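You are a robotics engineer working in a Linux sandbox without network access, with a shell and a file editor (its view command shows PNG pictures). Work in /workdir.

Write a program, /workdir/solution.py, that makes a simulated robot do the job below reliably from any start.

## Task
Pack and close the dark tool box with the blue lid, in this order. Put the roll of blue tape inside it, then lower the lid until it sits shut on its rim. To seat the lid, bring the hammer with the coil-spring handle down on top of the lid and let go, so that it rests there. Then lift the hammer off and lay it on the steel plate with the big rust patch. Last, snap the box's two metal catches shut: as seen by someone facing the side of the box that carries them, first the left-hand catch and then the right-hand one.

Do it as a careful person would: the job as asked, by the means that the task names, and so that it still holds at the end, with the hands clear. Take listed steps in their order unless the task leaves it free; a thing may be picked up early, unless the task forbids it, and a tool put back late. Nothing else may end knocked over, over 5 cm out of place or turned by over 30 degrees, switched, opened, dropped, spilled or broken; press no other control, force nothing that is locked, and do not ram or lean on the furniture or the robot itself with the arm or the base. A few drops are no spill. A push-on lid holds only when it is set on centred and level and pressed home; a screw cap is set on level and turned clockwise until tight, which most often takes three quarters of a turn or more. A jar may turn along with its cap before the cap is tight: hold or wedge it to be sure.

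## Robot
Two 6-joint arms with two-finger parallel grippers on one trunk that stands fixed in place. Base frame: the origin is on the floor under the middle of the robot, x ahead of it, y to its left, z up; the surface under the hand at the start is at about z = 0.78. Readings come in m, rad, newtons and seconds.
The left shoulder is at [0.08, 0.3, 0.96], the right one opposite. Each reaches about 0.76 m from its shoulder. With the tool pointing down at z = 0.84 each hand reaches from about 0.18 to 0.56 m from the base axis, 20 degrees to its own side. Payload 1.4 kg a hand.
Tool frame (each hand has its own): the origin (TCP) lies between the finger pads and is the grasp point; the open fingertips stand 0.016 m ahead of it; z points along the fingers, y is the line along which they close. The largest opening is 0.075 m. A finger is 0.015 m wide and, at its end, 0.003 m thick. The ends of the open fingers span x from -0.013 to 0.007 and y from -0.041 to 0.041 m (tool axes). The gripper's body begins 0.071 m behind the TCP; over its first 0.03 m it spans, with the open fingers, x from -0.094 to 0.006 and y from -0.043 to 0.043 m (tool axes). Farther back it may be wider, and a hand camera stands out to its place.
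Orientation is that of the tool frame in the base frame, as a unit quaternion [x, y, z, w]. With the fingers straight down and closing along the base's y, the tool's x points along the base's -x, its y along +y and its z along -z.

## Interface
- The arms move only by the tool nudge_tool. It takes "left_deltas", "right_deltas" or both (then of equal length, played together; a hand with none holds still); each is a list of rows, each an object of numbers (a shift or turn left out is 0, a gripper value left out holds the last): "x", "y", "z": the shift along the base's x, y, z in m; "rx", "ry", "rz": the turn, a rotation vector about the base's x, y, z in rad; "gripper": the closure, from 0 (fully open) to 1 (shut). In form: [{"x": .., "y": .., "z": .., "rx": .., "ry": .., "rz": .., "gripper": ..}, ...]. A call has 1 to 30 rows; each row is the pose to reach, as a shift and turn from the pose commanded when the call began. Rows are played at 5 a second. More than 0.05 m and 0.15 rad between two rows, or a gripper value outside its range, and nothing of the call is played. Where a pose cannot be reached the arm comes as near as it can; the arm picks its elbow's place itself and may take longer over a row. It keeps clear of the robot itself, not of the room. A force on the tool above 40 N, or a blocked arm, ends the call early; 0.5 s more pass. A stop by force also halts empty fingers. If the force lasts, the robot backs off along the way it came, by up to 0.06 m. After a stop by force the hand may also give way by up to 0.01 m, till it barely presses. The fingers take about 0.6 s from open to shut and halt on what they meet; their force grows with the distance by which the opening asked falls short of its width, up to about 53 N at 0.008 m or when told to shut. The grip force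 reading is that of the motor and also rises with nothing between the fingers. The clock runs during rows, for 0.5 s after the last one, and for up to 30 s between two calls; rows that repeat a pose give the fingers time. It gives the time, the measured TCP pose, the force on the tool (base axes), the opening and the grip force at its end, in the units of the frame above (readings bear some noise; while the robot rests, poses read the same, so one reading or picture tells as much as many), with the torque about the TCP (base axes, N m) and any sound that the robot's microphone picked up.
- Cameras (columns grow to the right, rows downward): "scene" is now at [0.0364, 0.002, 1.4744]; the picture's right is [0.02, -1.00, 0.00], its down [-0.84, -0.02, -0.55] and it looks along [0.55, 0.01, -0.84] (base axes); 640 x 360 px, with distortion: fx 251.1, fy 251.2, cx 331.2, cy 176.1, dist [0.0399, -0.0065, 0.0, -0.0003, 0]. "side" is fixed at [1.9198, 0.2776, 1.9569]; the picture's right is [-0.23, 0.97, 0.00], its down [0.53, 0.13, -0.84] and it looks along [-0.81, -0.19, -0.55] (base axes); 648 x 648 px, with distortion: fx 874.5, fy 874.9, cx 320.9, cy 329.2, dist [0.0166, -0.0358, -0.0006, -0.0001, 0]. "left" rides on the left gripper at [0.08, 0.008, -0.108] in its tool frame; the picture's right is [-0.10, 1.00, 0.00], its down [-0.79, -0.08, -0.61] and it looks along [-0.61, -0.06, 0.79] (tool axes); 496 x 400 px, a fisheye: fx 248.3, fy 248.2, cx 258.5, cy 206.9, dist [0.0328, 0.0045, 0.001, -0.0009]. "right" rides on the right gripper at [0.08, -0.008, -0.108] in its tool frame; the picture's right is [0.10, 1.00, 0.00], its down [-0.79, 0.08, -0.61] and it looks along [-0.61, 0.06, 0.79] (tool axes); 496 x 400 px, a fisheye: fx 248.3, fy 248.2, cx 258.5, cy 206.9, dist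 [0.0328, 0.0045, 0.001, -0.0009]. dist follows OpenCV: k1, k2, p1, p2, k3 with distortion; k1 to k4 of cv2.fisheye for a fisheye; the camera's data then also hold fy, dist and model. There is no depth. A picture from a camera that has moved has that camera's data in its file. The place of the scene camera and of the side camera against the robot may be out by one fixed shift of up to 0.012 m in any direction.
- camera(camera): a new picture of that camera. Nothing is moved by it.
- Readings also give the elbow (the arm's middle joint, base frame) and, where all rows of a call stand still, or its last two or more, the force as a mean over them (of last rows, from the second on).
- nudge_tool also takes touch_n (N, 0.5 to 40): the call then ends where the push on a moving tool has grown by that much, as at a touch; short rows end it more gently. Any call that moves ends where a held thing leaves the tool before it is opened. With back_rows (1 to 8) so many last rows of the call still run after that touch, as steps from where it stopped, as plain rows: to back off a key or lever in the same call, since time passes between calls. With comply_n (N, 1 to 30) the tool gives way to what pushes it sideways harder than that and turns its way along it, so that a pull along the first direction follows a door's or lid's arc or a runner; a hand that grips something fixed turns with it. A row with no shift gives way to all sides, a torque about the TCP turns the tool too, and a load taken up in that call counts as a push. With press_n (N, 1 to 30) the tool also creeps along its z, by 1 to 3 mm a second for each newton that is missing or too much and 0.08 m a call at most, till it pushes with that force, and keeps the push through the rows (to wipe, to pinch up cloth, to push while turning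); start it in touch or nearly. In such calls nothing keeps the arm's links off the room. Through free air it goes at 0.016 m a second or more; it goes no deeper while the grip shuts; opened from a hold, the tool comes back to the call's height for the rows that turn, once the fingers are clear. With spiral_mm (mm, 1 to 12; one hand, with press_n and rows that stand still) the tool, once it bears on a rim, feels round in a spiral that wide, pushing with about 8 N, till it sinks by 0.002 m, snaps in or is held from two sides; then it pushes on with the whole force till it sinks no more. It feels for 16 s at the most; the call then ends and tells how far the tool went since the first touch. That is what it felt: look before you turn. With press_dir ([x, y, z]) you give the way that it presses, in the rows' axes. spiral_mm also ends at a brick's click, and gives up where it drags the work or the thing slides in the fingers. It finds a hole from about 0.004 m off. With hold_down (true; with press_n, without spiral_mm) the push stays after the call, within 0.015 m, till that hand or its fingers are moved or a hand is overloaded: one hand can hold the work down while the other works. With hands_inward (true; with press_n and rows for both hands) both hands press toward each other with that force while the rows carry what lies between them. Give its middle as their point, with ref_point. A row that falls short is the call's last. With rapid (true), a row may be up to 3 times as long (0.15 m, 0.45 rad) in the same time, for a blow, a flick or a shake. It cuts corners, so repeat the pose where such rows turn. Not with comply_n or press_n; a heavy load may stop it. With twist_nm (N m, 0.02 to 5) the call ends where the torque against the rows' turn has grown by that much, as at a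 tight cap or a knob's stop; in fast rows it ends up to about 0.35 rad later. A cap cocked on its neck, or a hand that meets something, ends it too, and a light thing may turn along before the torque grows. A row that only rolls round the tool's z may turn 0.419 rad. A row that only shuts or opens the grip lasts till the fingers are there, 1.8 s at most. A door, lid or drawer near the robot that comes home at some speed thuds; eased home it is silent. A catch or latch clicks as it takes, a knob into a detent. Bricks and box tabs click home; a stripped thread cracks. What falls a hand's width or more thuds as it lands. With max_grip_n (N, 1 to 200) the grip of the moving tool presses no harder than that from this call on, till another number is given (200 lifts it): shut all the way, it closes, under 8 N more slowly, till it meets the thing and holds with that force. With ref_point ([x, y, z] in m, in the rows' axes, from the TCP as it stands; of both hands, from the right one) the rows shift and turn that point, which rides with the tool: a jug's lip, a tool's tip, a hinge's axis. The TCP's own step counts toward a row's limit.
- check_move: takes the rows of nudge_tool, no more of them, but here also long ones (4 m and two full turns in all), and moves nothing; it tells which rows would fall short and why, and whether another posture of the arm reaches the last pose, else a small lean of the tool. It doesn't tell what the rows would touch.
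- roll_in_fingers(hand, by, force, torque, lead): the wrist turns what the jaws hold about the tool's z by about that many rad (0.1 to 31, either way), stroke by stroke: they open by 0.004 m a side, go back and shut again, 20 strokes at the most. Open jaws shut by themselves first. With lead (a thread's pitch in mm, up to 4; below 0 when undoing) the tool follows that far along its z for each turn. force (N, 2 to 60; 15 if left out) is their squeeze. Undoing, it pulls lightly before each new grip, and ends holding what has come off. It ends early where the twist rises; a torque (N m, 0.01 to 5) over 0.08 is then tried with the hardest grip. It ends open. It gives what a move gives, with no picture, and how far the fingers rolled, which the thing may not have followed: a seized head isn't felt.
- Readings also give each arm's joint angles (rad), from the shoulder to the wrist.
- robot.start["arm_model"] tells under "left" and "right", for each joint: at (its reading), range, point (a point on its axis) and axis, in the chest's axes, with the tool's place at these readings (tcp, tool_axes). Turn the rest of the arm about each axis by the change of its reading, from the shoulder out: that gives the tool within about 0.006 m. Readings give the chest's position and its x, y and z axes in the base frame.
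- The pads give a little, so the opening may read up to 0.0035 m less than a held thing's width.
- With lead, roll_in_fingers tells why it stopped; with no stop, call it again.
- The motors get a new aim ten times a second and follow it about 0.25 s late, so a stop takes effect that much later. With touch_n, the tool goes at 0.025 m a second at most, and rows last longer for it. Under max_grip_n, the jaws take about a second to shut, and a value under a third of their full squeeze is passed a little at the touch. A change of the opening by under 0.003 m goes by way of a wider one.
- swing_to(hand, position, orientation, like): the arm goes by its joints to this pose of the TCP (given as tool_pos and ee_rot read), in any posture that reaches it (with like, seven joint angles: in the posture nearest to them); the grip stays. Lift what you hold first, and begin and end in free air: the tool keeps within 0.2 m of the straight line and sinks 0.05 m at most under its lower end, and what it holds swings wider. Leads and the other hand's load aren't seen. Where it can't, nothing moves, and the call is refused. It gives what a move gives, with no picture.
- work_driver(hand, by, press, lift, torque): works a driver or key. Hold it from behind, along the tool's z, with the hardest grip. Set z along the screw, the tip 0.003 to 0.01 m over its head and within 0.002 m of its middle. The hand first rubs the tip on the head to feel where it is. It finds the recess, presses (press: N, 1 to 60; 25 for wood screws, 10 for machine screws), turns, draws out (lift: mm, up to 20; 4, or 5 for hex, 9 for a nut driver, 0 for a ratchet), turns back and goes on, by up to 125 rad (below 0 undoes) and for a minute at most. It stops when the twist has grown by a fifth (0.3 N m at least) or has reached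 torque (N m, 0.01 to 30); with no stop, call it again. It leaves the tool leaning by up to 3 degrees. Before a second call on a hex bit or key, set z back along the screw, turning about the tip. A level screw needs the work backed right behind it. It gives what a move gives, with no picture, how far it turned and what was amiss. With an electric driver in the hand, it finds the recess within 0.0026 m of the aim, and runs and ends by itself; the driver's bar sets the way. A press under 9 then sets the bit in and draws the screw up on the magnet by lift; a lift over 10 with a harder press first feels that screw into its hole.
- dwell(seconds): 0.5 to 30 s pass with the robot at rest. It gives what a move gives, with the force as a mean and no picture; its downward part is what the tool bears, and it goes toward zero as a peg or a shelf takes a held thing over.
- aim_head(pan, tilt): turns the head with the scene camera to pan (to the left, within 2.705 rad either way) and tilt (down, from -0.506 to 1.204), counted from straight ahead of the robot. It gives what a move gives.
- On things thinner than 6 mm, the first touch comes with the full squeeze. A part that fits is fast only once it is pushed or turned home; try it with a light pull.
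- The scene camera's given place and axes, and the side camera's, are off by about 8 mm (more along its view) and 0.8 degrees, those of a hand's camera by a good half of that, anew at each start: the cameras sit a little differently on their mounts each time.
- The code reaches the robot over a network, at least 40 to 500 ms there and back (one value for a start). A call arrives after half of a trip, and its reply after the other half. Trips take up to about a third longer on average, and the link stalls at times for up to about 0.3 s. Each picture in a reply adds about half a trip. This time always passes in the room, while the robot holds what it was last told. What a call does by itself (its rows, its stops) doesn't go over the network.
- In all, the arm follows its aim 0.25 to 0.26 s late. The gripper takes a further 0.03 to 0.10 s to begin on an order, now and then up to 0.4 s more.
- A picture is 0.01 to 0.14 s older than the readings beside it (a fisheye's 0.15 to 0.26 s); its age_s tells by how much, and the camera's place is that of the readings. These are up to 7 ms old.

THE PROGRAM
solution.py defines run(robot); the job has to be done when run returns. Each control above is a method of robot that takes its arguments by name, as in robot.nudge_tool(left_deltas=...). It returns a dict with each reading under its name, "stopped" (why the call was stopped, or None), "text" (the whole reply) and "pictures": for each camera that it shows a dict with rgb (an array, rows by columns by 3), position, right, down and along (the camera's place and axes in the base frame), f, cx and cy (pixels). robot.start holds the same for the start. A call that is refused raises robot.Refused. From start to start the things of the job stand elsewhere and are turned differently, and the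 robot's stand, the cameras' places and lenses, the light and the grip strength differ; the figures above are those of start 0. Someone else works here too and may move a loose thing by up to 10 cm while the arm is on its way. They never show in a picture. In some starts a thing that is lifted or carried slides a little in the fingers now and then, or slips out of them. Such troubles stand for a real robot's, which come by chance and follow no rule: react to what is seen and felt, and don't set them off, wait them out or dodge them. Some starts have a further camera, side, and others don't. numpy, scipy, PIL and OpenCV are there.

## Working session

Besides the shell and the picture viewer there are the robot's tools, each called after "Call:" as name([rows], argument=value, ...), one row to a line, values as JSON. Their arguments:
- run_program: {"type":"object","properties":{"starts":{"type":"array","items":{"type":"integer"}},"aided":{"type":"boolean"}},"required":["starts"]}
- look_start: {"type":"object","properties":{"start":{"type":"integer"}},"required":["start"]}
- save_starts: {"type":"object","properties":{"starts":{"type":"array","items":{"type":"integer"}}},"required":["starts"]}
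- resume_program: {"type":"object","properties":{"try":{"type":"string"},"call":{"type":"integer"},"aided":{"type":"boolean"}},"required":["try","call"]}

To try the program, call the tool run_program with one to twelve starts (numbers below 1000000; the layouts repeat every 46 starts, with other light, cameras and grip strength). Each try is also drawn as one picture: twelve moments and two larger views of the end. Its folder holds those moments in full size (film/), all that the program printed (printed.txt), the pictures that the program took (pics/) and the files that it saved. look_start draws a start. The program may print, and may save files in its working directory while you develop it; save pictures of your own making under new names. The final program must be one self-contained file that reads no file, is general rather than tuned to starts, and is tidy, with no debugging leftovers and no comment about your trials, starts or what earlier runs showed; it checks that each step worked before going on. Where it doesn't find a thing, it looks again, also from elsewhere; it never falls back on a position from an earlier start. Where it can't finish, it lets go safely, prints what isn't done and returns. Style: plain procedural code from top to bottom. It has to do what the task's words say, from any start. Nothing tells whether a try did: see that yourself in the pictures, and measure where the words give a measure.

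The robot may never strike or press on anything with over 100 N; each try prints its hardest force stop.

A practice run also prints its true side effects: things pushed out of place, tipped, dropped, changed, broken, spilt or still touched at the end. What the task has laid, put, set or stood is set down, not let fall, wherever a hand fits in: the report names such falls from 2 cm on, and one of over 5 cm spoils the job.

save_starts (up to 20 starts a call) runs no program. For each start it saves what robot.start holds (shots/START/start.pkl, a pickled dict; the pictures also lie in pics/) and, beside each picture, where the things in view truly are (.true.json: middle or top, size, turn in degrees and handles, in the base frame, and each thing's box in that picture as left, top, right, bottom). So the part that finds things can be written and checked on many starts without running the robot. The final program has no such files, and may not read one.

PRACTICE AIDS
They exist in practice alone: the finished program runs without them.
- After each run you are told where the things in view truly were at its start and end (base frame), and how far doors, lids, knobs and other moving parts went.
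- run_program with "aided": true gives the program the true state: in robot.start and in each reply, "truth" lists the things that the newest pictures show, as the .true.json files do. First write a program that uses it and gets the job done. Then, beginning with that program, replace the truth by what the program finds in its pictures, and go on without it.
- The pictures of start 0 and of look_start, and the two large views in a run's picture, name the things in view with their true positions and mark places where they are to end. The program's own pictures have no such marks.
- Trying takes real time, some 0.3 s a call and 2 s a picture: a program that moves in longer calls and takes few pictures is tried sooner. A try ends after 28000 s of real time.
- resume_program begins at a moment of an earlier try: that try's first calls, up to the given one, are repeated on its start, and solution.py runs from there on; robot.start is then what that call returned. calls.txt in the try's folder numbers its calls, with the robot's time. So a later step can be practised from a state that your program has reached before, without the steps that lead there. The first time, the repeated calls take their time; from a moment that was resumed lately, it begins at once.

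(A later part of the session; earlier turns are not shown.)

View /workdir/dev/m0.png

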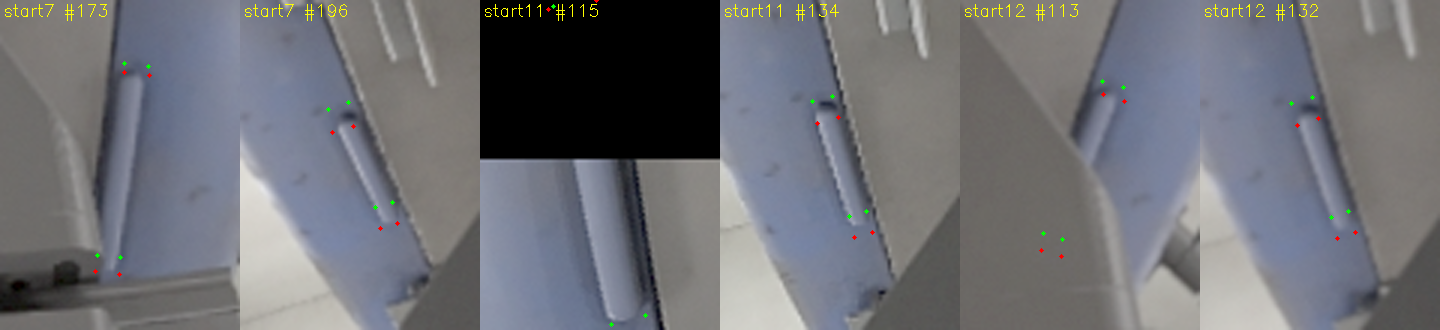

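```bash
cd /workdir && wc -l dev/src/*.py && cat dev/src/10_head.py dev/src/20_arm.py
```

```text
  150 dev/src/10_head.py
  102 dev/src/20_arm.py
  174 dev/src/30_pictures.py
  251 dev/src/35_things.py
  199 dev/src/50_motion.py
  234 dev/src/60_plans.py
   93 dev/src/70_finding.py
  259 dev/src/80_steps.py
 1462 total
"""Pack the tool box, shut its lid, seat the lid with the hammer, lay the hammer on the rusty plate, snap the catches.

A thing's pose is (x, y, z, yaw) in the base frame, z being the height of what it stands on. The box's own x runs along
its length, away from the robot, and its y points to the side with the catches. All that is known of the room is kept
in one dict, `w`.
"""
import itertools
from collections import namedtuple
from functools import partial

import cv2
import numpy as np
from scipy.spatial import ConvexHull
from scipy.spatial.transform import Rotation

# The things of the job, in m and rad.
BENCH = 0.78
CLUTTER_TOP = BENCH + 0.05
BOX_HALF = np.array([0.199, 0.102])
BOX_HEIGHT = 0.123
BOX_FLOOR = 0.004
HINGE = np.array([0.0, -0.106, 0.124])
LID_OPEN, LID_AJAR = np.radians([105, 84])
LID_HEIGHT, LID_BEVEL = 0.054, 0.006
BAR = np.array([0.0, 0.106, 0.069])               # middle of the lid's carrying bar, from the hinge
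BAR_HALF = np.array([0.07, 0.011])
LIP, LIP_HALF = np.array([0.0, 0.213, 0.008]), np.array([0.035, 0.006, 0.004])      # on the lid's front, from the hinge
CATCH_PIVOTS = {"left": np.array([0.112, 0.111, 0.102]), "right": np.array([-0.112, 0.111, 0.102])}
CATCH_WIDTH = 0.04
TAPE_OUTER, TAPE_CORE, TAPE_INNER, TAPE_HEIGHT = 0.056, 0.041, 0.038, 0.025
HEAD_AT, HEAD_HALF, HEAD_RADIUS = 0.133, 0.066, 0.009    # along the hammer from its middle, towards the head
COIL_FROM, COIL_TO, COIL_RADIUS = -0.142, -0.008, 0.0145
SHAFT_RADIUS, SHAFT_HEIGHT, HAMMER_SLOPE = 0.0042, 0.012, 0.03
BALANCE_AT = 0.036
PLATE_HALF, PLATE_HEIGHT = np.array([0.08, 0.06]), 0.008

# The robot.
HANDS = ("left", "right")
ARM_ROOT = {"left": np.array([0.06, 0.3, 0.96]), "right": np.array([0.06, -0.3, 0.96])}
STAND, STAND_HALF = np.array([0.04, 0, 0.85]), np.array([0.12, 0.42, 0.042])
ROOT_OFFSET, UPPER_ARM, FOREARM, FOREARM_KINK, WRIST_LINK, PALM, CRANK = 0.02, 0.264, 0.2523, 0.24, 0.074, 0.1663, 0.044
JOINT_LOW = np.array([-2.5, -1.53, 0.0, -1.536, -1.53, -2.06])
JOINT_HIGH = np.array([2.5, 2.05, 3.05, 1.536, 1.53, 2.06])
PARKED = {"left": np.array([0.95, -0.25, 1.9, 1.05, 0, 0]), "right": np.array([-0.95, -0.25, 1.9, 1.05, 0, 0])}
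FULL_OPENING = 0.075
HAND_BIAS = 0.006                                 # how much farther across the bench a hand reads than it is
FINGERTIP = 0.016
CAMERA = np.array([0.087, 0, -0.117])
HOLD_LOW, HOLD_HIGH = [-1, -0.3, -0.6, 0.005], [1, 0.85, 0.6, 0.07]
STANDOFF = 0.06
OPENING = {"tape": 0.05, "hammer": 0.04}          # of the fingers on their way to a thing
THICKNESS = {"tape": 0.018, "hammer": 0.009}      # as the fingers read it
CATCH_STROKE = np.array([[0, 28, -30], [0, 28, 6], [0, 23, 18], [0, 13, 26], [0, 0, 30]]) / 1000     # from its pivot
TURNING_STROKE = np.array([[-170, 104, 60], [-170, 53, 60]]) / 1000       # into the front wall, by its near corner
FINGER_CORNERS = [(0.005, 0.001, 0.016), (-0.01, 0.001, 0.016), (0.005, 0.0, -0.07), (0.005, 0.026, -0.066),
                  (-0.09, 0.0, -0.066), (-0.09, 0.024, -0.066)]

X, Y, Z = np.eye(3)
DOWN = np.diag([-1.0, 1.0, -1.0])                 # the tool with its fingers down and its camera towards -x
RANDOM = np.random.default_rng(0)

# How a hand takes a thing to a place: its hold on the thing where it lies, and where it is set down.
Plan = namedtuple("Plan", "cost hand hold place final_hold")


class Unfinished(Exception):
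    """A step can't be done."""


# ---------------------------------------------------------------- geometry

def turn(axis, angle):
    """Rotation matrices about one axis of the frame (0, 1 or 2), for any shape of angle."""
    angle = np.asarray(angle, float)
    i, j = (axis + 1) % 3, (axis + 2) % 3
    rot = np.zeros(angle.shape + (3, 3))
    rot[..., axis, axis] = 1
    rot[..., i, i] = rot[..., j, j] = np.cos(angle)
    rot[..., j, i] = np.sin(angle)
    rot[..., i, j] = -np.sin(angle)
    return rot


def apply(rot, vector):
    return np.einsum("...ij,...j->...i", rot, vector)


def to_base(pose, point):
    """A point of a thing's own frame, in the base frame."""
    return pose[..., :3] + apply(turn(2, pose[..., 3]), point)


def within(pose, place):
    """A pose given in a thing's own frame, in the base frame."""
    return np.concatenate([to_base(pose, place[..., :3]), pose[3] + place[..., 3:]], -1)


def to_own(pose, point):
    return apply(turn(2, -pose[..., 3]), point - pose[..., :3])


def on_lid(angle, point):
    """A point of the lid (counted from the hinge), in the box's frame."""
    return HINGE + apply(turn(0, angle), point)


def length(vector):
    return np.sqrt(np.einsum("...i,...i->...", vector, vector))


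def unit(vector):
    return vector / (length(vector)[..., None] + 1e-12)


def excess(value):
    return np.maximum(value, 0)


def wrap(angle):
    return (angle + np.pi) % (2 * np.pi) - np.pi


def stack(*parts):
    return np.stack(np.broadcast_arrays(*parts), -1).astype(float)


def ring(radius, height, count=24):
    angle = np.linspace(0, 2 * np.pi, count, endpoint=False)
    return stack(radius * np.cos(angle), radius * np.sin(angle), height)


def minimise(cost, low, high, size=60, rounds=40, first=600, guess=None):
    """Differential evolution within bounds; cost maps rows of parameters to their costs. Gives the best row and cost."""
    low, high = np.asarray(low, float), np.asarray(high, float)
    rows = RANDOM.uniform(low, high, (first, len(low)))
    if guess is not None:
        rows[0] = np.clip(guess, low, high)
    costs = np.concatenate([cost(rows[i:i + 300]) for i in range(0, first, 300)])
    keep = np.argsort(costs)[:size]
    rows, costs = rows[keep], costs[keep]
    for _ in range(rounds):
        leaders = np.argsort(costs)[RANDOM.integers(0, max(size // 6, 2), size)]
        step = RANDOM.uniform(0.35, 0.85, (size, 1))
        trial = rows + step * (rows[leaders] - rows + rows[RANDOM.permutation(size)] - rows[RANDOM.permutation(size)])
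        trial = np.clip(np.where(RANDOM.random(rows.shape) < 0.9, trial, rows), low, high)
        new = cost(trial)
        better = new < costs
        rows[better], costs[better] = trial[better], new[better]
    return rows[costs.argmin()], costs.min()


# ---------------------------------------------------------------- the arms

def arm_frames(hand, q):
    """Places of the joints and pose of the tool for joint angles q, which are counted alike for both arms."""
    out = stack(np.cos(q[..., 0]), np.sin(q[..., 0]), 0)
    side = stack(-np.sin(q[..., 0]), np.cos(q[..., 0]), 0)

    def heading(angle):
        return np.sin(angle)[..., None] * out + np.cos(angle)[..., None] * Z

    pitch = np.cumsum(q[..., 1:4], -1)
    shoulder = ARM_ROOT[hand] + ROOT_OFFSET * out
    elbow = shoulder + UPPER_ARM * heading(pitch[..., 0])
    knuckle = elbow + FOREARM * heading(pitch[..., 1] - FOREARM_KINK)
    wrist = knuckle + WRIST_LINK * heading(pitch[..., 2])
    outer = heading(pitch[..., 2] - np.pi / 2)
    along = np.cos(q[..., 4:5]) * heading(pitch[..., 2]) + np.sin(q[..., 4:5]) * side
    rot = np.stack([-outer, np.cross(outer, along), along], -1) @ turn(2, q[..., 5])
    tcp = wrist + apply(rot, np.array([CRANK, 0, PALM]))
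    return {"shoulder": shoulder, "elbow": elbow, "crest": elbow + 0.06 * heading(pitch[..., 1] - np.pi / 2),
            "knuckle": knuckle, "wrist": wrist, "motor": wrist + 0.065 * outer, "tcp": tcp, "rot": rot}


def joint_angles(hand, tcp, rot):
    """Joint angles for poses of the tool, and the reach that the arm has to spare there (below 0: too far)."""
    wrist = tcp - apply(rot, np.array([CRANK, 0, PALM])) - ARM_ROOT[hand]
    swing = np.arctan2(wrist[..., 1], wrist[..., 0])
    local = turn(2, -swing) @ rot
    yaw = np.arcsin(np.clip(local[..., 1, 2], -1, 1))
    pitch = np.arctan2(local[..., 0, 2], local[..., 2, 2]) % (2 * np.pi)
    inner = stack(np.cos(pitch), 0, -np.sin(pitch))
    roll = np.arctan2(-np.sum(local[..., 1] * inner, -1), np.sum(local[..., 0] * inner, -1))
    out = np.hypot(wrist[..., 0], wrist[..., 1]) - ROOT_OFFSET - WRIST_LINK * np.sin(pitch)
    up = wrist[..., 2] - WRIST_LINK * np.cos(pitch)
    span = np.hypot(out, up)
    bend = np.arccos(np.clip((span ** 2 - UPPER_ARM ** 2 - FOREARM ** 2) / (2 * UPPER_ARM * FOREARM), -1, 1))
    lift = np.arctan2(out, up) - np.arctan2(FOREARM * np.sin(bend), UPPER_ARM + FOREARM * np.cos(bend))
    elbow = bend + FOREARM_KINK
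    return stack(swing, lift, elbow, pitch - lift - elbow, yaw, roll), UPPER_ARM + FOREARM - span


def finger_balls(opening):
    """The two fingers as balls (x, y, z, radius) in the tool's frame."""
    one = np.array([[-0.003, 0.001, 0.009, 0.007], [-0.008, 0.002, -0.007, 0.010], [-0.004, 0.006, -0.03, 0.011],
                    [-0.028, 0.003, -0.028, 0.009], [-0.005, 0.011, -0.058, 0.013], [-0.033, 0.011, -0.056, 0.013],
                    [-0.058, 0.010, -0.058, 0.012], [-0.086, 0.011, -0.067, 0.012]]) + [0, opening / 2, 0, 0]
    return np.vstack([one, one * [1, -1, 1, 1]])


def tool_balls(opening):
    """Fingers, the gripper's body, and the camera on its stalk."""
    plate = [[x, y, -0.086, 0.017] for x in (-0.008, -0.044, -0.08) for y in (-0.029, 0.029)]
    barrel = [[-CRANK, 0, -0.115, 0.031], [-CRANK, 0, -0.148, 0.031], [-0.086, 0, -0.112, 0.02]]
    camera = [[0.087, 0, -0.117, 0.022], [0.05, 0, -0.12, 0.012], [0.015, 0, -0.12, 0.012]]
    return np.vstack([finger_balls(opening), plate, barrel, camera])


def arm_balls(hand, q, balls):
    """Centres and radii of the whole arm as balls: first those that ride with the tool, then the links."""
    f = arm_frames(hand, q)
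    tool = f["tcp"][..., None, :] + balls[:, :3] @ np.swapaxes(f["rot"], -1, -2)
    links = [f["wrist"], f["motor"], f["knuckle"], f["elbow"], f["crest"]]
    links += [f["crest"] + k * (f["knuckle"] - f["crest"]) for k in (0.2, 0.4, 0.6, 0.8)]
    links += [f["shoulder"] + k * (f["elbow"] - f["shoulder"]) for k in (0.4, 0.6, 0.8)]
    radii = np.r_[balls[:, 3], 0.038, 0.046, 0.042, 0.046, [0.04] * 8]
    return np.concatenate([tool, np.stack(links, -2)], -2), radii


def hammer_line():
    """Five points each along the hammer's coil, shaft and head."""
    return np.r_[stack(np.linspace(COIL_FROM, COIL_TO - 0.02, 5), 0, SHAFT_HEIGHT),
                 stack(np.linspace(COIL_TO - 0.01, HEAD_AT, 5), 0, SHAFT_HEIGHT),
                 stack(HEAD_AT, np.linspace(-HEAD_HALF, HEAD_HALF, 5), HEAD_RADIUS)]


def load_balls(w, hand):
    """What a hand holds, as groups of balls in its tool's frame."""
    if w["held"] is None or w["held"][0] != hand:
        return []
    _, name, (point, rot) = w["held"]
    if name == "tape":
        groups = [(ring(0.045, TAPE_HEIGHT / 2, 10), 0.02)]
    else:
        groups = zip(np.split(hammer_line(), [5, 10]), (COIL_RADIUS + 0.003, SHAFT_RADIUS + 0.003, HEAD_RADIUS + 0.005))
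    return [np.c_[(own - point) @ rot, np.full(len(own), radius)] for own, radius in groups]


def tool_pose(w, hand):
    reading = w["reading"]
    return np.array(reading[hand + "_tool_pos"]), Rotation.from_quat(reading[hand + "_ee_rot"]).as_matrix()


def joints_now(w, hand):
    swing, lift, _, elbow, pitch, yaw, roll = w["reading"][hand + "_joint angles"]
    mirror = -1 if hand == "left" else 1
    return np.array([mirror * swing, lift, elbow, pitch, mirror * (np.pi / 2 - yaw), mirror * roll])


def opening_now(w, hand):
    return w["reading"][hand + "_width"]
```

```bash
cd /workdir && cat dev/src/60_plans.py
```

```text
# ---------------------------------------------------------------- choosing grips and places

def astride(heading, pitch, tilt):
    """The tool with its fingers on either side of a level bar: pitched towards the bar's heading, tilted about it."""
    return turn(2, heading) @ turn(0, tilt) @ turn(1, -pitch) @ DOWN


def hold_of(name, choice):
    """The tool's place and axes in a loose thing's own frame, with the fingertips down on what the thing lies on.

    The choice for the tape holds side, pitch and heading; for the hammer it holds side, pitch, tilt and place.
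    """
    side = np.where(choice[..., 0] < 0, -1, 1)
    if name == "tape":
        rot = astride(choice[..., 2], choice[..., 1], 0.0)
        return side[..., None] * (TAPE_OUTER + TAPE_INNER) / 2 * rot[..., 1] + 0.017 * Z, rot
    rot = astride(np.where(side < 0, np.pi, 0), choice[..., 1], choice[..., 2])
    return stack(choice[..., 3], 0, SHAFT_HEIGHT) - (0.005 + 0.006 * np.abs(choice[..., 2:3])) * rot[..., 2], rot


def tool_at(pose, hold):
    return to_base(pose, hold[0]), turn(2, pose[..., 3]) @ hold[1]


def backed_off(hand, tcp, rot):
    """The tool's pose once it is drawn out along its fingers, and somewhat upward."""
    return raised(hand, tcp - 0.04 * rot[:, 2], rot, 0.05)


def level_with(tcp, rot, by):
    """A point behind the tool at the same height."""
    return tcp - by * unit(rot[..., 2] * [1, 1, 0])


def over_box(w, pose, margin=0.0):
    return np.all(np.abs(to_own(w["box"], pose[..., :3])[..., :2]) < BOX_HALF + margin, -1)


def headroom(w, pose):
    """How far a thing at a pose is lifted before it is carried: off the lid, out of the box, or off the bench."""
    return np.where(pose[..., 2] > BENCH + BOX_HEIGHT, 0.065, np.where(over_box(w, pose), BOX_HEIGHT + 0.03, 0.085))


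def poised(w, hand, pose, hold):
    """The tool's pose at full headroom over a hold on a thing."""
    return raised(hand, *tool_at(pose, hold), headroom(w, pose))


def raised(hand, tcp, rot, rise):
    """A pose of the tool above another. Higher up it leans away from the shoulder, which eases the reach."""
    rise = np.asarray(rise)[..., None]
    axis = unit(np.cross(tcp - ARM_ROOT[hand], Z))
    lean = 2.2 * excess(rise - 0.025) * axis
    return tcp + rise * Z, Rotation.from_rotvec(lean.reshape(-1, 3)).as_matrix().reshape(lean.shape + (3,)) @ rot


def visit_cost(w, hand, pose, hold, blocks, opening):
    """How awkward it is to come down to a hold on a thing at a pose. The top is reached before the hand has looked."""
    tcp, rot = tool_at(pose, hold)
    rises = np.array([[0.0], [0.025], [0.06], [1.0]]).clip(0, headroom(w, pose))
    doubts = np.array([0, 0, 0, 0.012])[:, None, None]
    return awkwardness(hand, *raised(hand, tcp, rot, rises), tool_balls(opening), blocks, doubts).max(0)


def hammer_hold_cost(choice):
    """Near the point of balance, with the camera well clear of the coil or the head, and little tilt."""
    point, rot = hold_of("hammer", choice)
    gap = distance_to(hammer_blocks(np.zeros(4)), point + apply(rot, CAMERA)) - 0.022
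    return (100 * excess(0.012 - gap) + 30 * excess(0.028 - gap) + 0.3 * ((choice[:, 3] - BALANCE_AT) / 0.025) ** 2
            + 1.5 * choice[:, 2] ** 2 + 0.2 * choice[:, 1] ** 2)


def cheapest(plans):
    return min(plans, key=lambda plan: plan.cost)


def plan_tape(w):
    """The hand, its grip on the wall of the roll, and the roll's place in the box."""
    blocks = obstacles(w, ["tape"])
    walls = [(centre, axes, half + 0.005) for centre, axes, half in box_blocks(w, w["lid"])]

    def place(rows):
        return stack(rows[..., 3], rows[..., 4], BOX_FLOOR, rows[..., 5] - rows[..., 2])

    def cost(rows):
        hold = hold_of("tape", rows)
        return (visit_cost(w, hand, w["tape"], hold, blocks, OPENING["tape"]) + 0.2 * rows[:, 1] ** 2 + 5 * np.abs(rows[:, 4])
                + visit_cost(w, hand, within(w["box"], place(rows)), hold, walls, 0.036))

    plans = []
    for hand, side in itertools.product(HANDS, (-1, 1)):
        row, value = minimise(cost, [side, -0.45, -3.6, -0.12, -0.025, -2.4], [side, 0.8, 3.6, 0.1, 0.025, 2.4], 60, 60, 1800)
        plans.append(Plan(value, hand, hold_of("tape", row), place(row), hold_of("tape", row)))
    return cheapest(plans)


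def balanced_on(x, y, z, yaw):
    """The hammer's pose with its point of balance over a point."""
    return stack(x - BALANCE_AT * np.cos(yaw), y - BALANCE_AT * np.sin(yaw), z, yaw)


def unsteadiness(pose):
    """0 where the hammer, at a pose in the box's frame, has head and coil well on the lid and keeps off the bar."""
    def beyond(points, margin):
        own = to_base(pose[:, None], np.array(points, float))[..., :2]
        return excess(np.abs(own) - (BOX_HALF - margin)).sum((1, 2))

    bar = block(np.zeros(4), [0, 0, 0], [0.083, BAR_HALF[1], 1])
    gap = distance_to([bar], to_base(pose[:, None], hammer_line())).min(1)
    bearing, ends = [[HEAD_AT, 0, 0], [-0.04, 0, 0]], [[COIL_FROM, 0, 0], [HEAD_AT, -0.04, 0], [HEAD_AT, 0.04, 0]]
    return 100 * beyond(bearing, 0.02) + 15 * beyond(bearing, 0.04) + 3 * beyond(ends, 0.01) + 100 * excess(0.032 - gap)


def plan_carry(w, hand, support, low, high, level, place_cost, then=None):
    """Plans, one for each quarter turn, to take the hammer to a place (within bounds, at a level) on a support.

    The hammer may be set down rolled a little. If another hand is to take it on from there, that must be easy too.
    """
    blocks = obstacles(w, ["hammer"])

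    def place(rows):
        return balanced_on(rows[..., 0], rows[..., 1], level, rows[..., 2])

    def rolled(rows):
        return hold_of("hammer", rows[..., 4:8] + stack(0, 0, rows[..., 3], 0))

    def cost(rows):
        goal = within(support, place(rows))
        total = (visit_cost(w, hand, w["hammer"], hold_of("hammer", rows[:, 4:8]), blocks, OPENING["hammer"])
                 + visit_cost(w, hand, goal, rolled(rows), blocks, 0.025)
                 + hammer_hold_cost(rows[:, 4:8]) + 2 * np.abs(rows[:, 3]) + place_cost(place(rows)))
        if then is not None:
            total += visit_cost(w, then, goal, hold_of("hammer", rows[:, 8:]), blocks, OPENING["hammer"])
            total += hammer_hold_cost(rows[:, 8:])
        return total

    holds = 1 if then is None else 2
    bests = [minimise(cost, [*low, yaw - 0.9, -0.25] + holds * HOLD_LOW, [*high, yaw + 0.9, 0.25] + holds * HOLD_HIGH,
                      50, 45 * holds, 1200) for yaw in np.radians([0, 90, 180, 270])]
    return [Plan(value, hand, hold_of("hammer", row[4:8]), place(row), rolled(row)) for row, value in bests]


def crowding(w, pose, clutter):
    """How near the hammer, at a pose, comes to the box and to other things on the bench."""
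    parts = to_base(pose[:, None], hammer_line())
    return 50 * excess(0.055 - distance_to(obstacles(w, ["hammer"]), parts).min(1)) + 1.5 * clutter(parts).max(1)


def plan_seating(w, hands=HANDS):
    """The hammer's way onto the lid, to a place where the right hand can take it."""
    return cheapest(plan for hand in hands
                    for plan in plan_carry(w, hand, w["box"], [-0.18, -0.08], [0.0, 0.08], BOX_HEIGHT + LID_HEIGHT,
                                           unsteadiness, "right" if hand == "left" else None))


def plan_relay(w, clutter):
    """The hammer's way to a place beside the box, within the bench as it is known, for the right hand to go on from."""
    sides = ConvexHull(np.vstack([w["bench"], to_base(w["hammer"], hammer_line()), to_base(w["box"], body_solid())])[:, :2])

    def place_cost(place):
        goal = within(w["box"], place)
        bearing = to_base(goal[:, None], stack([HEAD_AT, -0.08], 0, 0))[..., :2]
        outside = (bearing @ sides.equations[:, :2].T + sides.equations[:, 2]).max((1, 2))
        return crowding(w, goal, clutter) + 100 * excess(outside + 0.01)

    plans = plan_carry(w, "left", w["box"], [-0.45, -0.1], [-0.1, 0.35], 0.0, place_cost, "right")
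    onward = [plan_seating({**w, "hammer": within(w["box"], plan.place)}, ["right"]) for plan in plans]
    return cheapest(plan._replace(cost=max(plan.cost, seating.cost)) for plan, seating in zip(plans, onward))


def plan_laying(w, clutter):
    """The hammer's way onto the plate, with its middle and its point of balance near the plate's, by choice lengthwise."""
    def place_cost(place):
        off = length(to_base(place, 0.7 * BALANCE_AT * X)[:, :2])
        return crowding(w, within(w["plate"], place), clutter) + 0.4 * np.sin(place[:, 3]) ** 4 + 30 * off

    return cheapest(plan_carry(w, "right", w["plate"], [-0.012, -0.012], [0.012, 0.012], PLATE_HEIGHT, place_cost))


def lid_grip(box, angle, choice):
    """The tool's pose on the lid's bar. A choice holds the place along it, pitch, and tilt when open, ajar and shut."""
    shares = [np.interp(angle, [0, 0.7, LID_AJAR, LID_OPEN], knots) for knots in ([0, 0, 0, 1], [0, 0, 1, 0], [1, 0, 0, 0])]
    tcp = to_base(box, on_lid(angle, BAR + stack(choice[..., 0], 0, 0)))
    return tcp, astride(box[3], choice[..., 1], angle + choice[..., 2:] @ shares)


def plan_lid(w):
    """The right hand's grip on the bar, for the whole way down."""
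    balls, others = tool_balls(0.045)[16:], obstacles(w, ["box"])
    stations = [(w["lid"], STANDOFF), (w["lid"], 0), (LID_AJAR, 0), (1.05, 0), (0.7, 0), (0.35, 0), (0, 0)]

    def cost(choices):
        costs = []
        for angle, back in stations:
            tcp, rot = lid_grip(w["box"], angle, choices)
            costs.append(awkwardness("right", tcp - back * rot[..., 2], rot, balls, box_blocks(w, angle) + others))
        return np.max(costs, 0) + np.mean(costs, 0) + choices[:, 2:] ** 2 @ [0.8, 5, 2]

    return minimise(cost, [-0.045, 0, -0.8, -0.4, -0.1], [0.03, 0.85, 0.1, 0.2, 0.8], 40, 35, 300)


def push_poses(box, stroke, choice):
    """The tool's places, from a standoff on, and its axes, for the fingertip nearest to the box to follow a stroke.

    The stroke is given in the box's frame. A choice holds a shift along the box, the tool's heading, dip and roll, and
    the fingers' opening.
    """
    shift, heading, dip, roll, opening = choice.T
    own = turn(2, heading) @ turn(1, dip - np.pi / 2) @ DOWN @ turn(2, roll)
    tip = apply(own, stack(-0.003, -np.sign(own[..., 1, 1]) * opening / 2, FINGERTIP))
    corner = tip + stack(-shift, -0.01 * np.abs(own[..., 1, 0]), 0.01 * np.abs(own[..., 2, 0]))
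    tcps, rot = [to_base(box, point - corner) for point in stroke], turn(2, box[3]) @ own
    return np.array([level_with(tcps[0], rot, STANDOFF)] + tcps), rot


def plan_push(w, stroke, pushed, opening=0.0):
    """The left hand's posture for a stroke. Once the stroke has begun, the obstacles are those of `pushed`."""
    before, balls = obstacles(w), tool_balls(opening)

    def cost(choices):
        tcps, rot = push_poses(w["box"], stroke, choices)
        costs = np.r_[awkwardness("left", tcps[:2], rot, balls, before),
                      awkwardness("left", tcps[2:5], rot, balls, pushed, 0.008)]
        return costs.max(0) + 2 * excess(choices[:, 2] - 0.35) + 0.4 * (1 + np.sin(choices[:, 1])) - 20 * choices[:, 0]

    roll = 2.0
    return minimise(cost, [-0.012, -1.7, -0.1, -roll, opening], [0.0, 0.0, 0.7, roll, opening], 50, 50, 1200)


def plan_catch(w, side, opening=0.0):
    flipped = {**w, "open catches": [other for other in w["open catches"] if other != side]}
    return plan_push(w, CATCH_PIVOTS[side] + CATCH_STROKE, obstacles(flipped), opening)
```

```bash
cd /workdir && cat dev/src/80_steps.py
```

```text
# ---------------------------------------------------------------- taking and putting

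def check_held(w):
    hand, name, _ = w["held"]
    if not 0.5 < opening_now(w, hand) / THICKNESS[name] < 1.7:
        raise Unfinished("the %s isn't well between the fingers" % name)


def take(w, hand, name, hold):
    """Come down on a loose thing, looking on the way, grip it with the fingertips on its support, and lift it."""
    grip(w, hand, OPENING[name])
    go(w, hand, *poised(w, hand, w[name], hold))
    pose = sight(w, hand, name)
    try:
        slide(w, hand, *raised(hand, *tool_at(pose, hold), 0.045), tolerance=0.012)
        pose = sight(w, hand, name, 0.008)
        tcp, rot = tool_at(pose, hold)
        slide(w, hand, tcp + 0.022 * Z, rot, tolerance=0.003)
        if not touch_down(w, hand, 3, tcp[2]):
            raise Unfinished("the fingers didn't get down beside the %s" % name)
        grip(w, hand, THICKNESS[name] + 0.012)
        press(w, hand, 3, 0.8)
        if not 0.5 < grip(w, hand, 0.0) / THICKNESS[name] < 1.7:
            raise Unfinished("the fingers missed the %s" % name)
        w["held"] = (hand, name, hold)
    finally:
        if w["held"] is None:
            grip(w, hand, OPENING[name])
        slide(w, hand, *poised(w, hand, pose, hold), tolerance=0.015)
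    check_held(w)


def set_down(w, pose, hold, anywhere=False):
    """Lower what is held from above a pose until it bears there, let go, and rise again."""
    hand, name, _ = w["held"]
    tcp, rot = tool_at(pose, hold)
    try:
        slide(w, hand, *raised(hand, tcp, rot, 0.055), tolerance=0.012)
        slide(w, hand, tcp + 0.025 * Z, rot, tolerance=0.008)
        if not touch_down(w, hand, 7, tcp[2]) and not anywhere:
            raise Unfinished("the %s didn't come to rest where it should" % name)
        grip(w, hand, THICKNESS[name] + 0.018)
        w["held"], w[name] = None, pose
    finally:
        slide(w, hand, *raised(hand, tcp, rot, 0.045))
        slide(w, hand, *poised(w, hand, pose, hold), tolerance=0.015)


def move(w, name, support, plan):
    """Take a loose thing to its place in the frame of the box or the plate. The hand stays above it."""
    _, hand, hold, place, final_hold = plan
    take(w, hand, name, hold)
    go(w, hand, *poised(w, hand, within(w[support], place), final_hold))
    check_held(w)
    set_down(w, within(sight_past_load(w, hand, support), place), final_hold)


def recover(w):
    """After a mishap: set what is still held back where it came from, and draw the arms away."""
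    if w["held"] is not None:
        hand, name, hold = w["held"]
        if grip(w, hand, 0.0) < 0.003:
            w["held"] = None
        else:
            go(w, hand, *poised(w, hand, w[name], hold))
            set_down(w, w[name], hold, anywhere=True)
    park(w, *HANDS)


# ---------------------------------------------------------------- the job

def pack_tape(w):
    """Put the roll on the floor of the box. The box's wall may hide it from the head there, so the hand looks."""
    find_box(w)
    find(w, "tape")
    if not over_box(w, w["tape"]):
        w["bench"] = to_base(w["tape"], ring(TAPE_OUTER, 0))
        plan = plan_tape(w)
        move(w, "tape", "box", plan)
        sight(w, plan.hand, "box")
        sight(w, plan.hand, "tape")
        park(w, plan.hand)
        if not over_box(w, w["tape"], 0.025 - TAPE_OUTER):
            raise Unfinished("the tape isn't in the box")


def swing_lid(w, box, choice, start, end, speed):
    tcps, rots = zip(*(lid_grip(box, angle, choice) for angle in np.linspace(start, end, 16)))
    follow(w, "right", np.array(tcps), np.array(rots), speed)


def shut_lid(w):
    """Ease the lid over its dead point with the fingers astride its bar, then grip the bar and lower it to the rim."""
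    find_box(w)
    if w["lid"] == 0:
        return
    choice = plan_lid(w)[0]
    grip(w, "right", 0.055)
    tcp, rot = lid_grip(w["box"], w["lid"], choice)
    go(w, "right", tcp - STANDOFF * rot[:, 2], rot)
    box = sight(w, "right", "box")
    tcp, rot = lid_grip(box, w["lid"], choice)
    try:
        slide(w, "right", tcp - 0.03 * rot[:, 2], rot)
        slide(w, "right", tcp, rot, 0.05)
        ajar = min(LID_AJAR, w["lid"] - 0.05)
        swing_lid(w, box, choice, w["lid"], ajar, 0.04)
        w["lid"] = ajar
        if not 0.015 < grip(w, "right", 0.0, 25) < 0.03:
            raise Unfinished("the lid's bar isn't between the fingers")
        for start, end, speed in ((ajar, 0.4, 0.06), (0.4, 0.2, 0.025), (0.2, -0.03, 0.008)):
            swing_lid(w, box, choice, start, end, speed)
        press(w, "right", 5, 1.2)
        w["lid"] = 0.0
    finally:
        grip(w, "right", 0.045)
        tcp, rot = tool_pose(w, "right")
        slide(w, "right", *backed_off("right", tcp, rot), tolerance=0.02)
    park(w, "right")
    find_box(w)
    if w["lid"] > 0:
        raise Unfinished("the lid isn't shut")


def find_hammer(w):
    """Draw the arms away and find the box and the hammer. Gives the picture that shows the hammer."""
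    park(w, *HANDS)
    find_box(w)
    return find(w, "hammer")


def rests_on_lid(w):
    return w["hammer"][2] > BENCH + BOX_HEIGHT and over_box(w, to_base(w["hammer"], BALANCE_AT * X))


def seat_lid(w):
    """Rest the hammer on the lid. Where one grip won't serve from the bench to the lid, lay it down on the way."""
    clutter = clutter_near(without_box(w, find_hammer(w)), w["box"], w["hammer"])
    if rests_on_lid(w):
        return
    plan = plan_seating(w)
    if plan.cost > 1.1:
        relay = plan_relay(w, clutter)
        if relay.cost < plan.cost - 0.3:
            move(w, "hammer", "box", relay)
            find_hammer(w)
            plan = plan_seating(w)
    move(w, "hammer", "box", plan)
    find_hammer(w)
    if not rests_on_lid(w):
        raise Unfinished("the hammer doesn't rest on the lid")


def lies_on_plate(w):
    return np.all(np.abs(to_own(w["plate"], to_base(w["hammer"], BALANCE_AT * X))[:2]) < PLATE_HALF - 0.025)


def lay_hammer(w):
    """Take the hammer off the lid and lay it on the plate."""
    find_hammer(w)
    clutter = clutter_near(without_box(w, find(w, "plate")), w["plate"], w["hammer"])
    if not lies_on_plate(w):
        plan = plan_laying(w, clutter)
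        if plan.cost > 2 and not rests_on_lid(w):
            seat_lid(w)                           # it has come to lie beyond the right hand's reach
            plan = plan_laying(w, clutter)
        move(w, "hammer", "plate", plan)
        find_hammer(w)
        find(w, "plate")
        if not lies_on_plate(w):
            raise Unfinished("the hammer doesn't lie well on the plate")
    w["heard"] = ""


def push(w, stroke, choice):
    """Lead the left hand's shut fingertips along a stroke at the box, till it ends, jams or brings a click.

    The soft wrist yields to what it pushes, so the tool is sent on a little at a time from where it has got to.
    Tells whether it got to the end.
    """
    grip(w, "left", 0.0, 20)
    tcps, rot = push_poses(w["box"], stroke, choice)
    go(w, "left", tcps[0], rot)
    box = sight(w, "left", "box")
    tcps, rot = push_poses(box, stroke, choice)
    way = np.r_[0, np.cumsum(length(np.diff(tcps, axis=0)))]
    marks = stack(*(np.interp(np.linspace(0, way[-1], round(way[-1] / 0.006)), way, axis) for axis in tcps.T))
    slide(w, "left", marks[0], rot, tolerance=0.008)
    try:
        progress = []
        while "click" not in w["heard"] and len(progress) < 30:
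            gaps = length(marks - tool_pose(w, "left")[0])
            progress.append(gaps.argmin())
            if progress[-1] == len(marks) - 1:
                return True
            stalled = len(progress) > 7 and progress[-1] <= progress[-8]
            if stalled or w["reading"]["left_contact_force"][2] < -11 or gaps.min() > 0.035:
                break
            slide(w, "left", marks[min(progress[-1] + (2 if gaps.min() < 0.008 else 1), len(marks) - 1)], rot, 0.05)
        return False
    finally:
        tcp = level_with(tool_pose(w, "left")[0], rot, 0.05) + 0.025 * turn(2, box[3])[:, 1]
        slide(w, "left", tcp, rot, tolerance=0.015)


def snap_catch(w, side):
    """Flip a catch up until it clicks. If the arm can't get square to it, first turn the box by a few degrees."""
    if "click" not in w["heard"]:
        find_box(w)
        choice, cost = plan_catch(w, side)
        if cost > 1.2 and not w["turned"]:
            push(w, TURNING_STROKE, plan_push(w, TURNING_STROKE, obstacles(w, ["box"]))[0])
            w["turned"] = True
            park(w, "left")
            find_box(w)
            choice, cost = plan_catch(w, side)
        if cost > 3:
            raise Unfinished("the %s catch is out of reach" % side)
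        stroke = CATCH_PIVOTS[side] + CATCH_STROKE + w["leverage"] * Y
        w["leverage"] += 0.007                    # after a jam the next stroke runs farther out, after a miss farther in
        if push(w, stroke, choice):
            w["leverage"] -= 0.013
    if "click" not in w["heard"]:
        raise Unfinished("the %s catch hasn't taken" % side)
    w["heard"], w["leverage"] = "", 0.0
    w["open catches"].remove(side)


def attempt(w, aim, step):
    """Do a step and tell whether it went well. Whatever goes wrong, the program must go on to let go safely."""
    try:
        step(w)
        return True
    except Exception as trouble:
        print("Trouble, trying to %s: %s" % (aim, trouble))
        return False


def run(robot):
    w = {"robot": robot, "reading": robot.start, "heard": "", "held": None, "drift": np.zeros(3),
         "box": None, "tape": None, "hammer": None, "plate": None, "bench": np.zeros((0, 3)),
         "lid": LID_OPEN, "open catches": ["left", "right"], "turned": False, "leverage": 0.0}
    steps = [("find the tool box", get_bearings), ("put the tape in the box", pack_tape), ("shut the lid", shut_lid),
             ("rest the hammer on the lid", seat_lid), ("lay the hammer on the plate", lay_hammer),
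             ("snap the left catch", partial(snap_catch, side="left")),
             ("snap the right catch", partial(snap_catch, side="right")), ("draw the hands clear", recover)]
    for index, (aim, step) in enumerate(steps):
        for _ in range(6):
            if attempt(w, aim, step):
                print("Done:", aim)
                break
            for _ in range(3):
                if attempt(w, "let go and draw back", recover):
                    break
        else:
            print("Not done:", "; ".join(aim for aim, _ in steps[index:]))
            return
```

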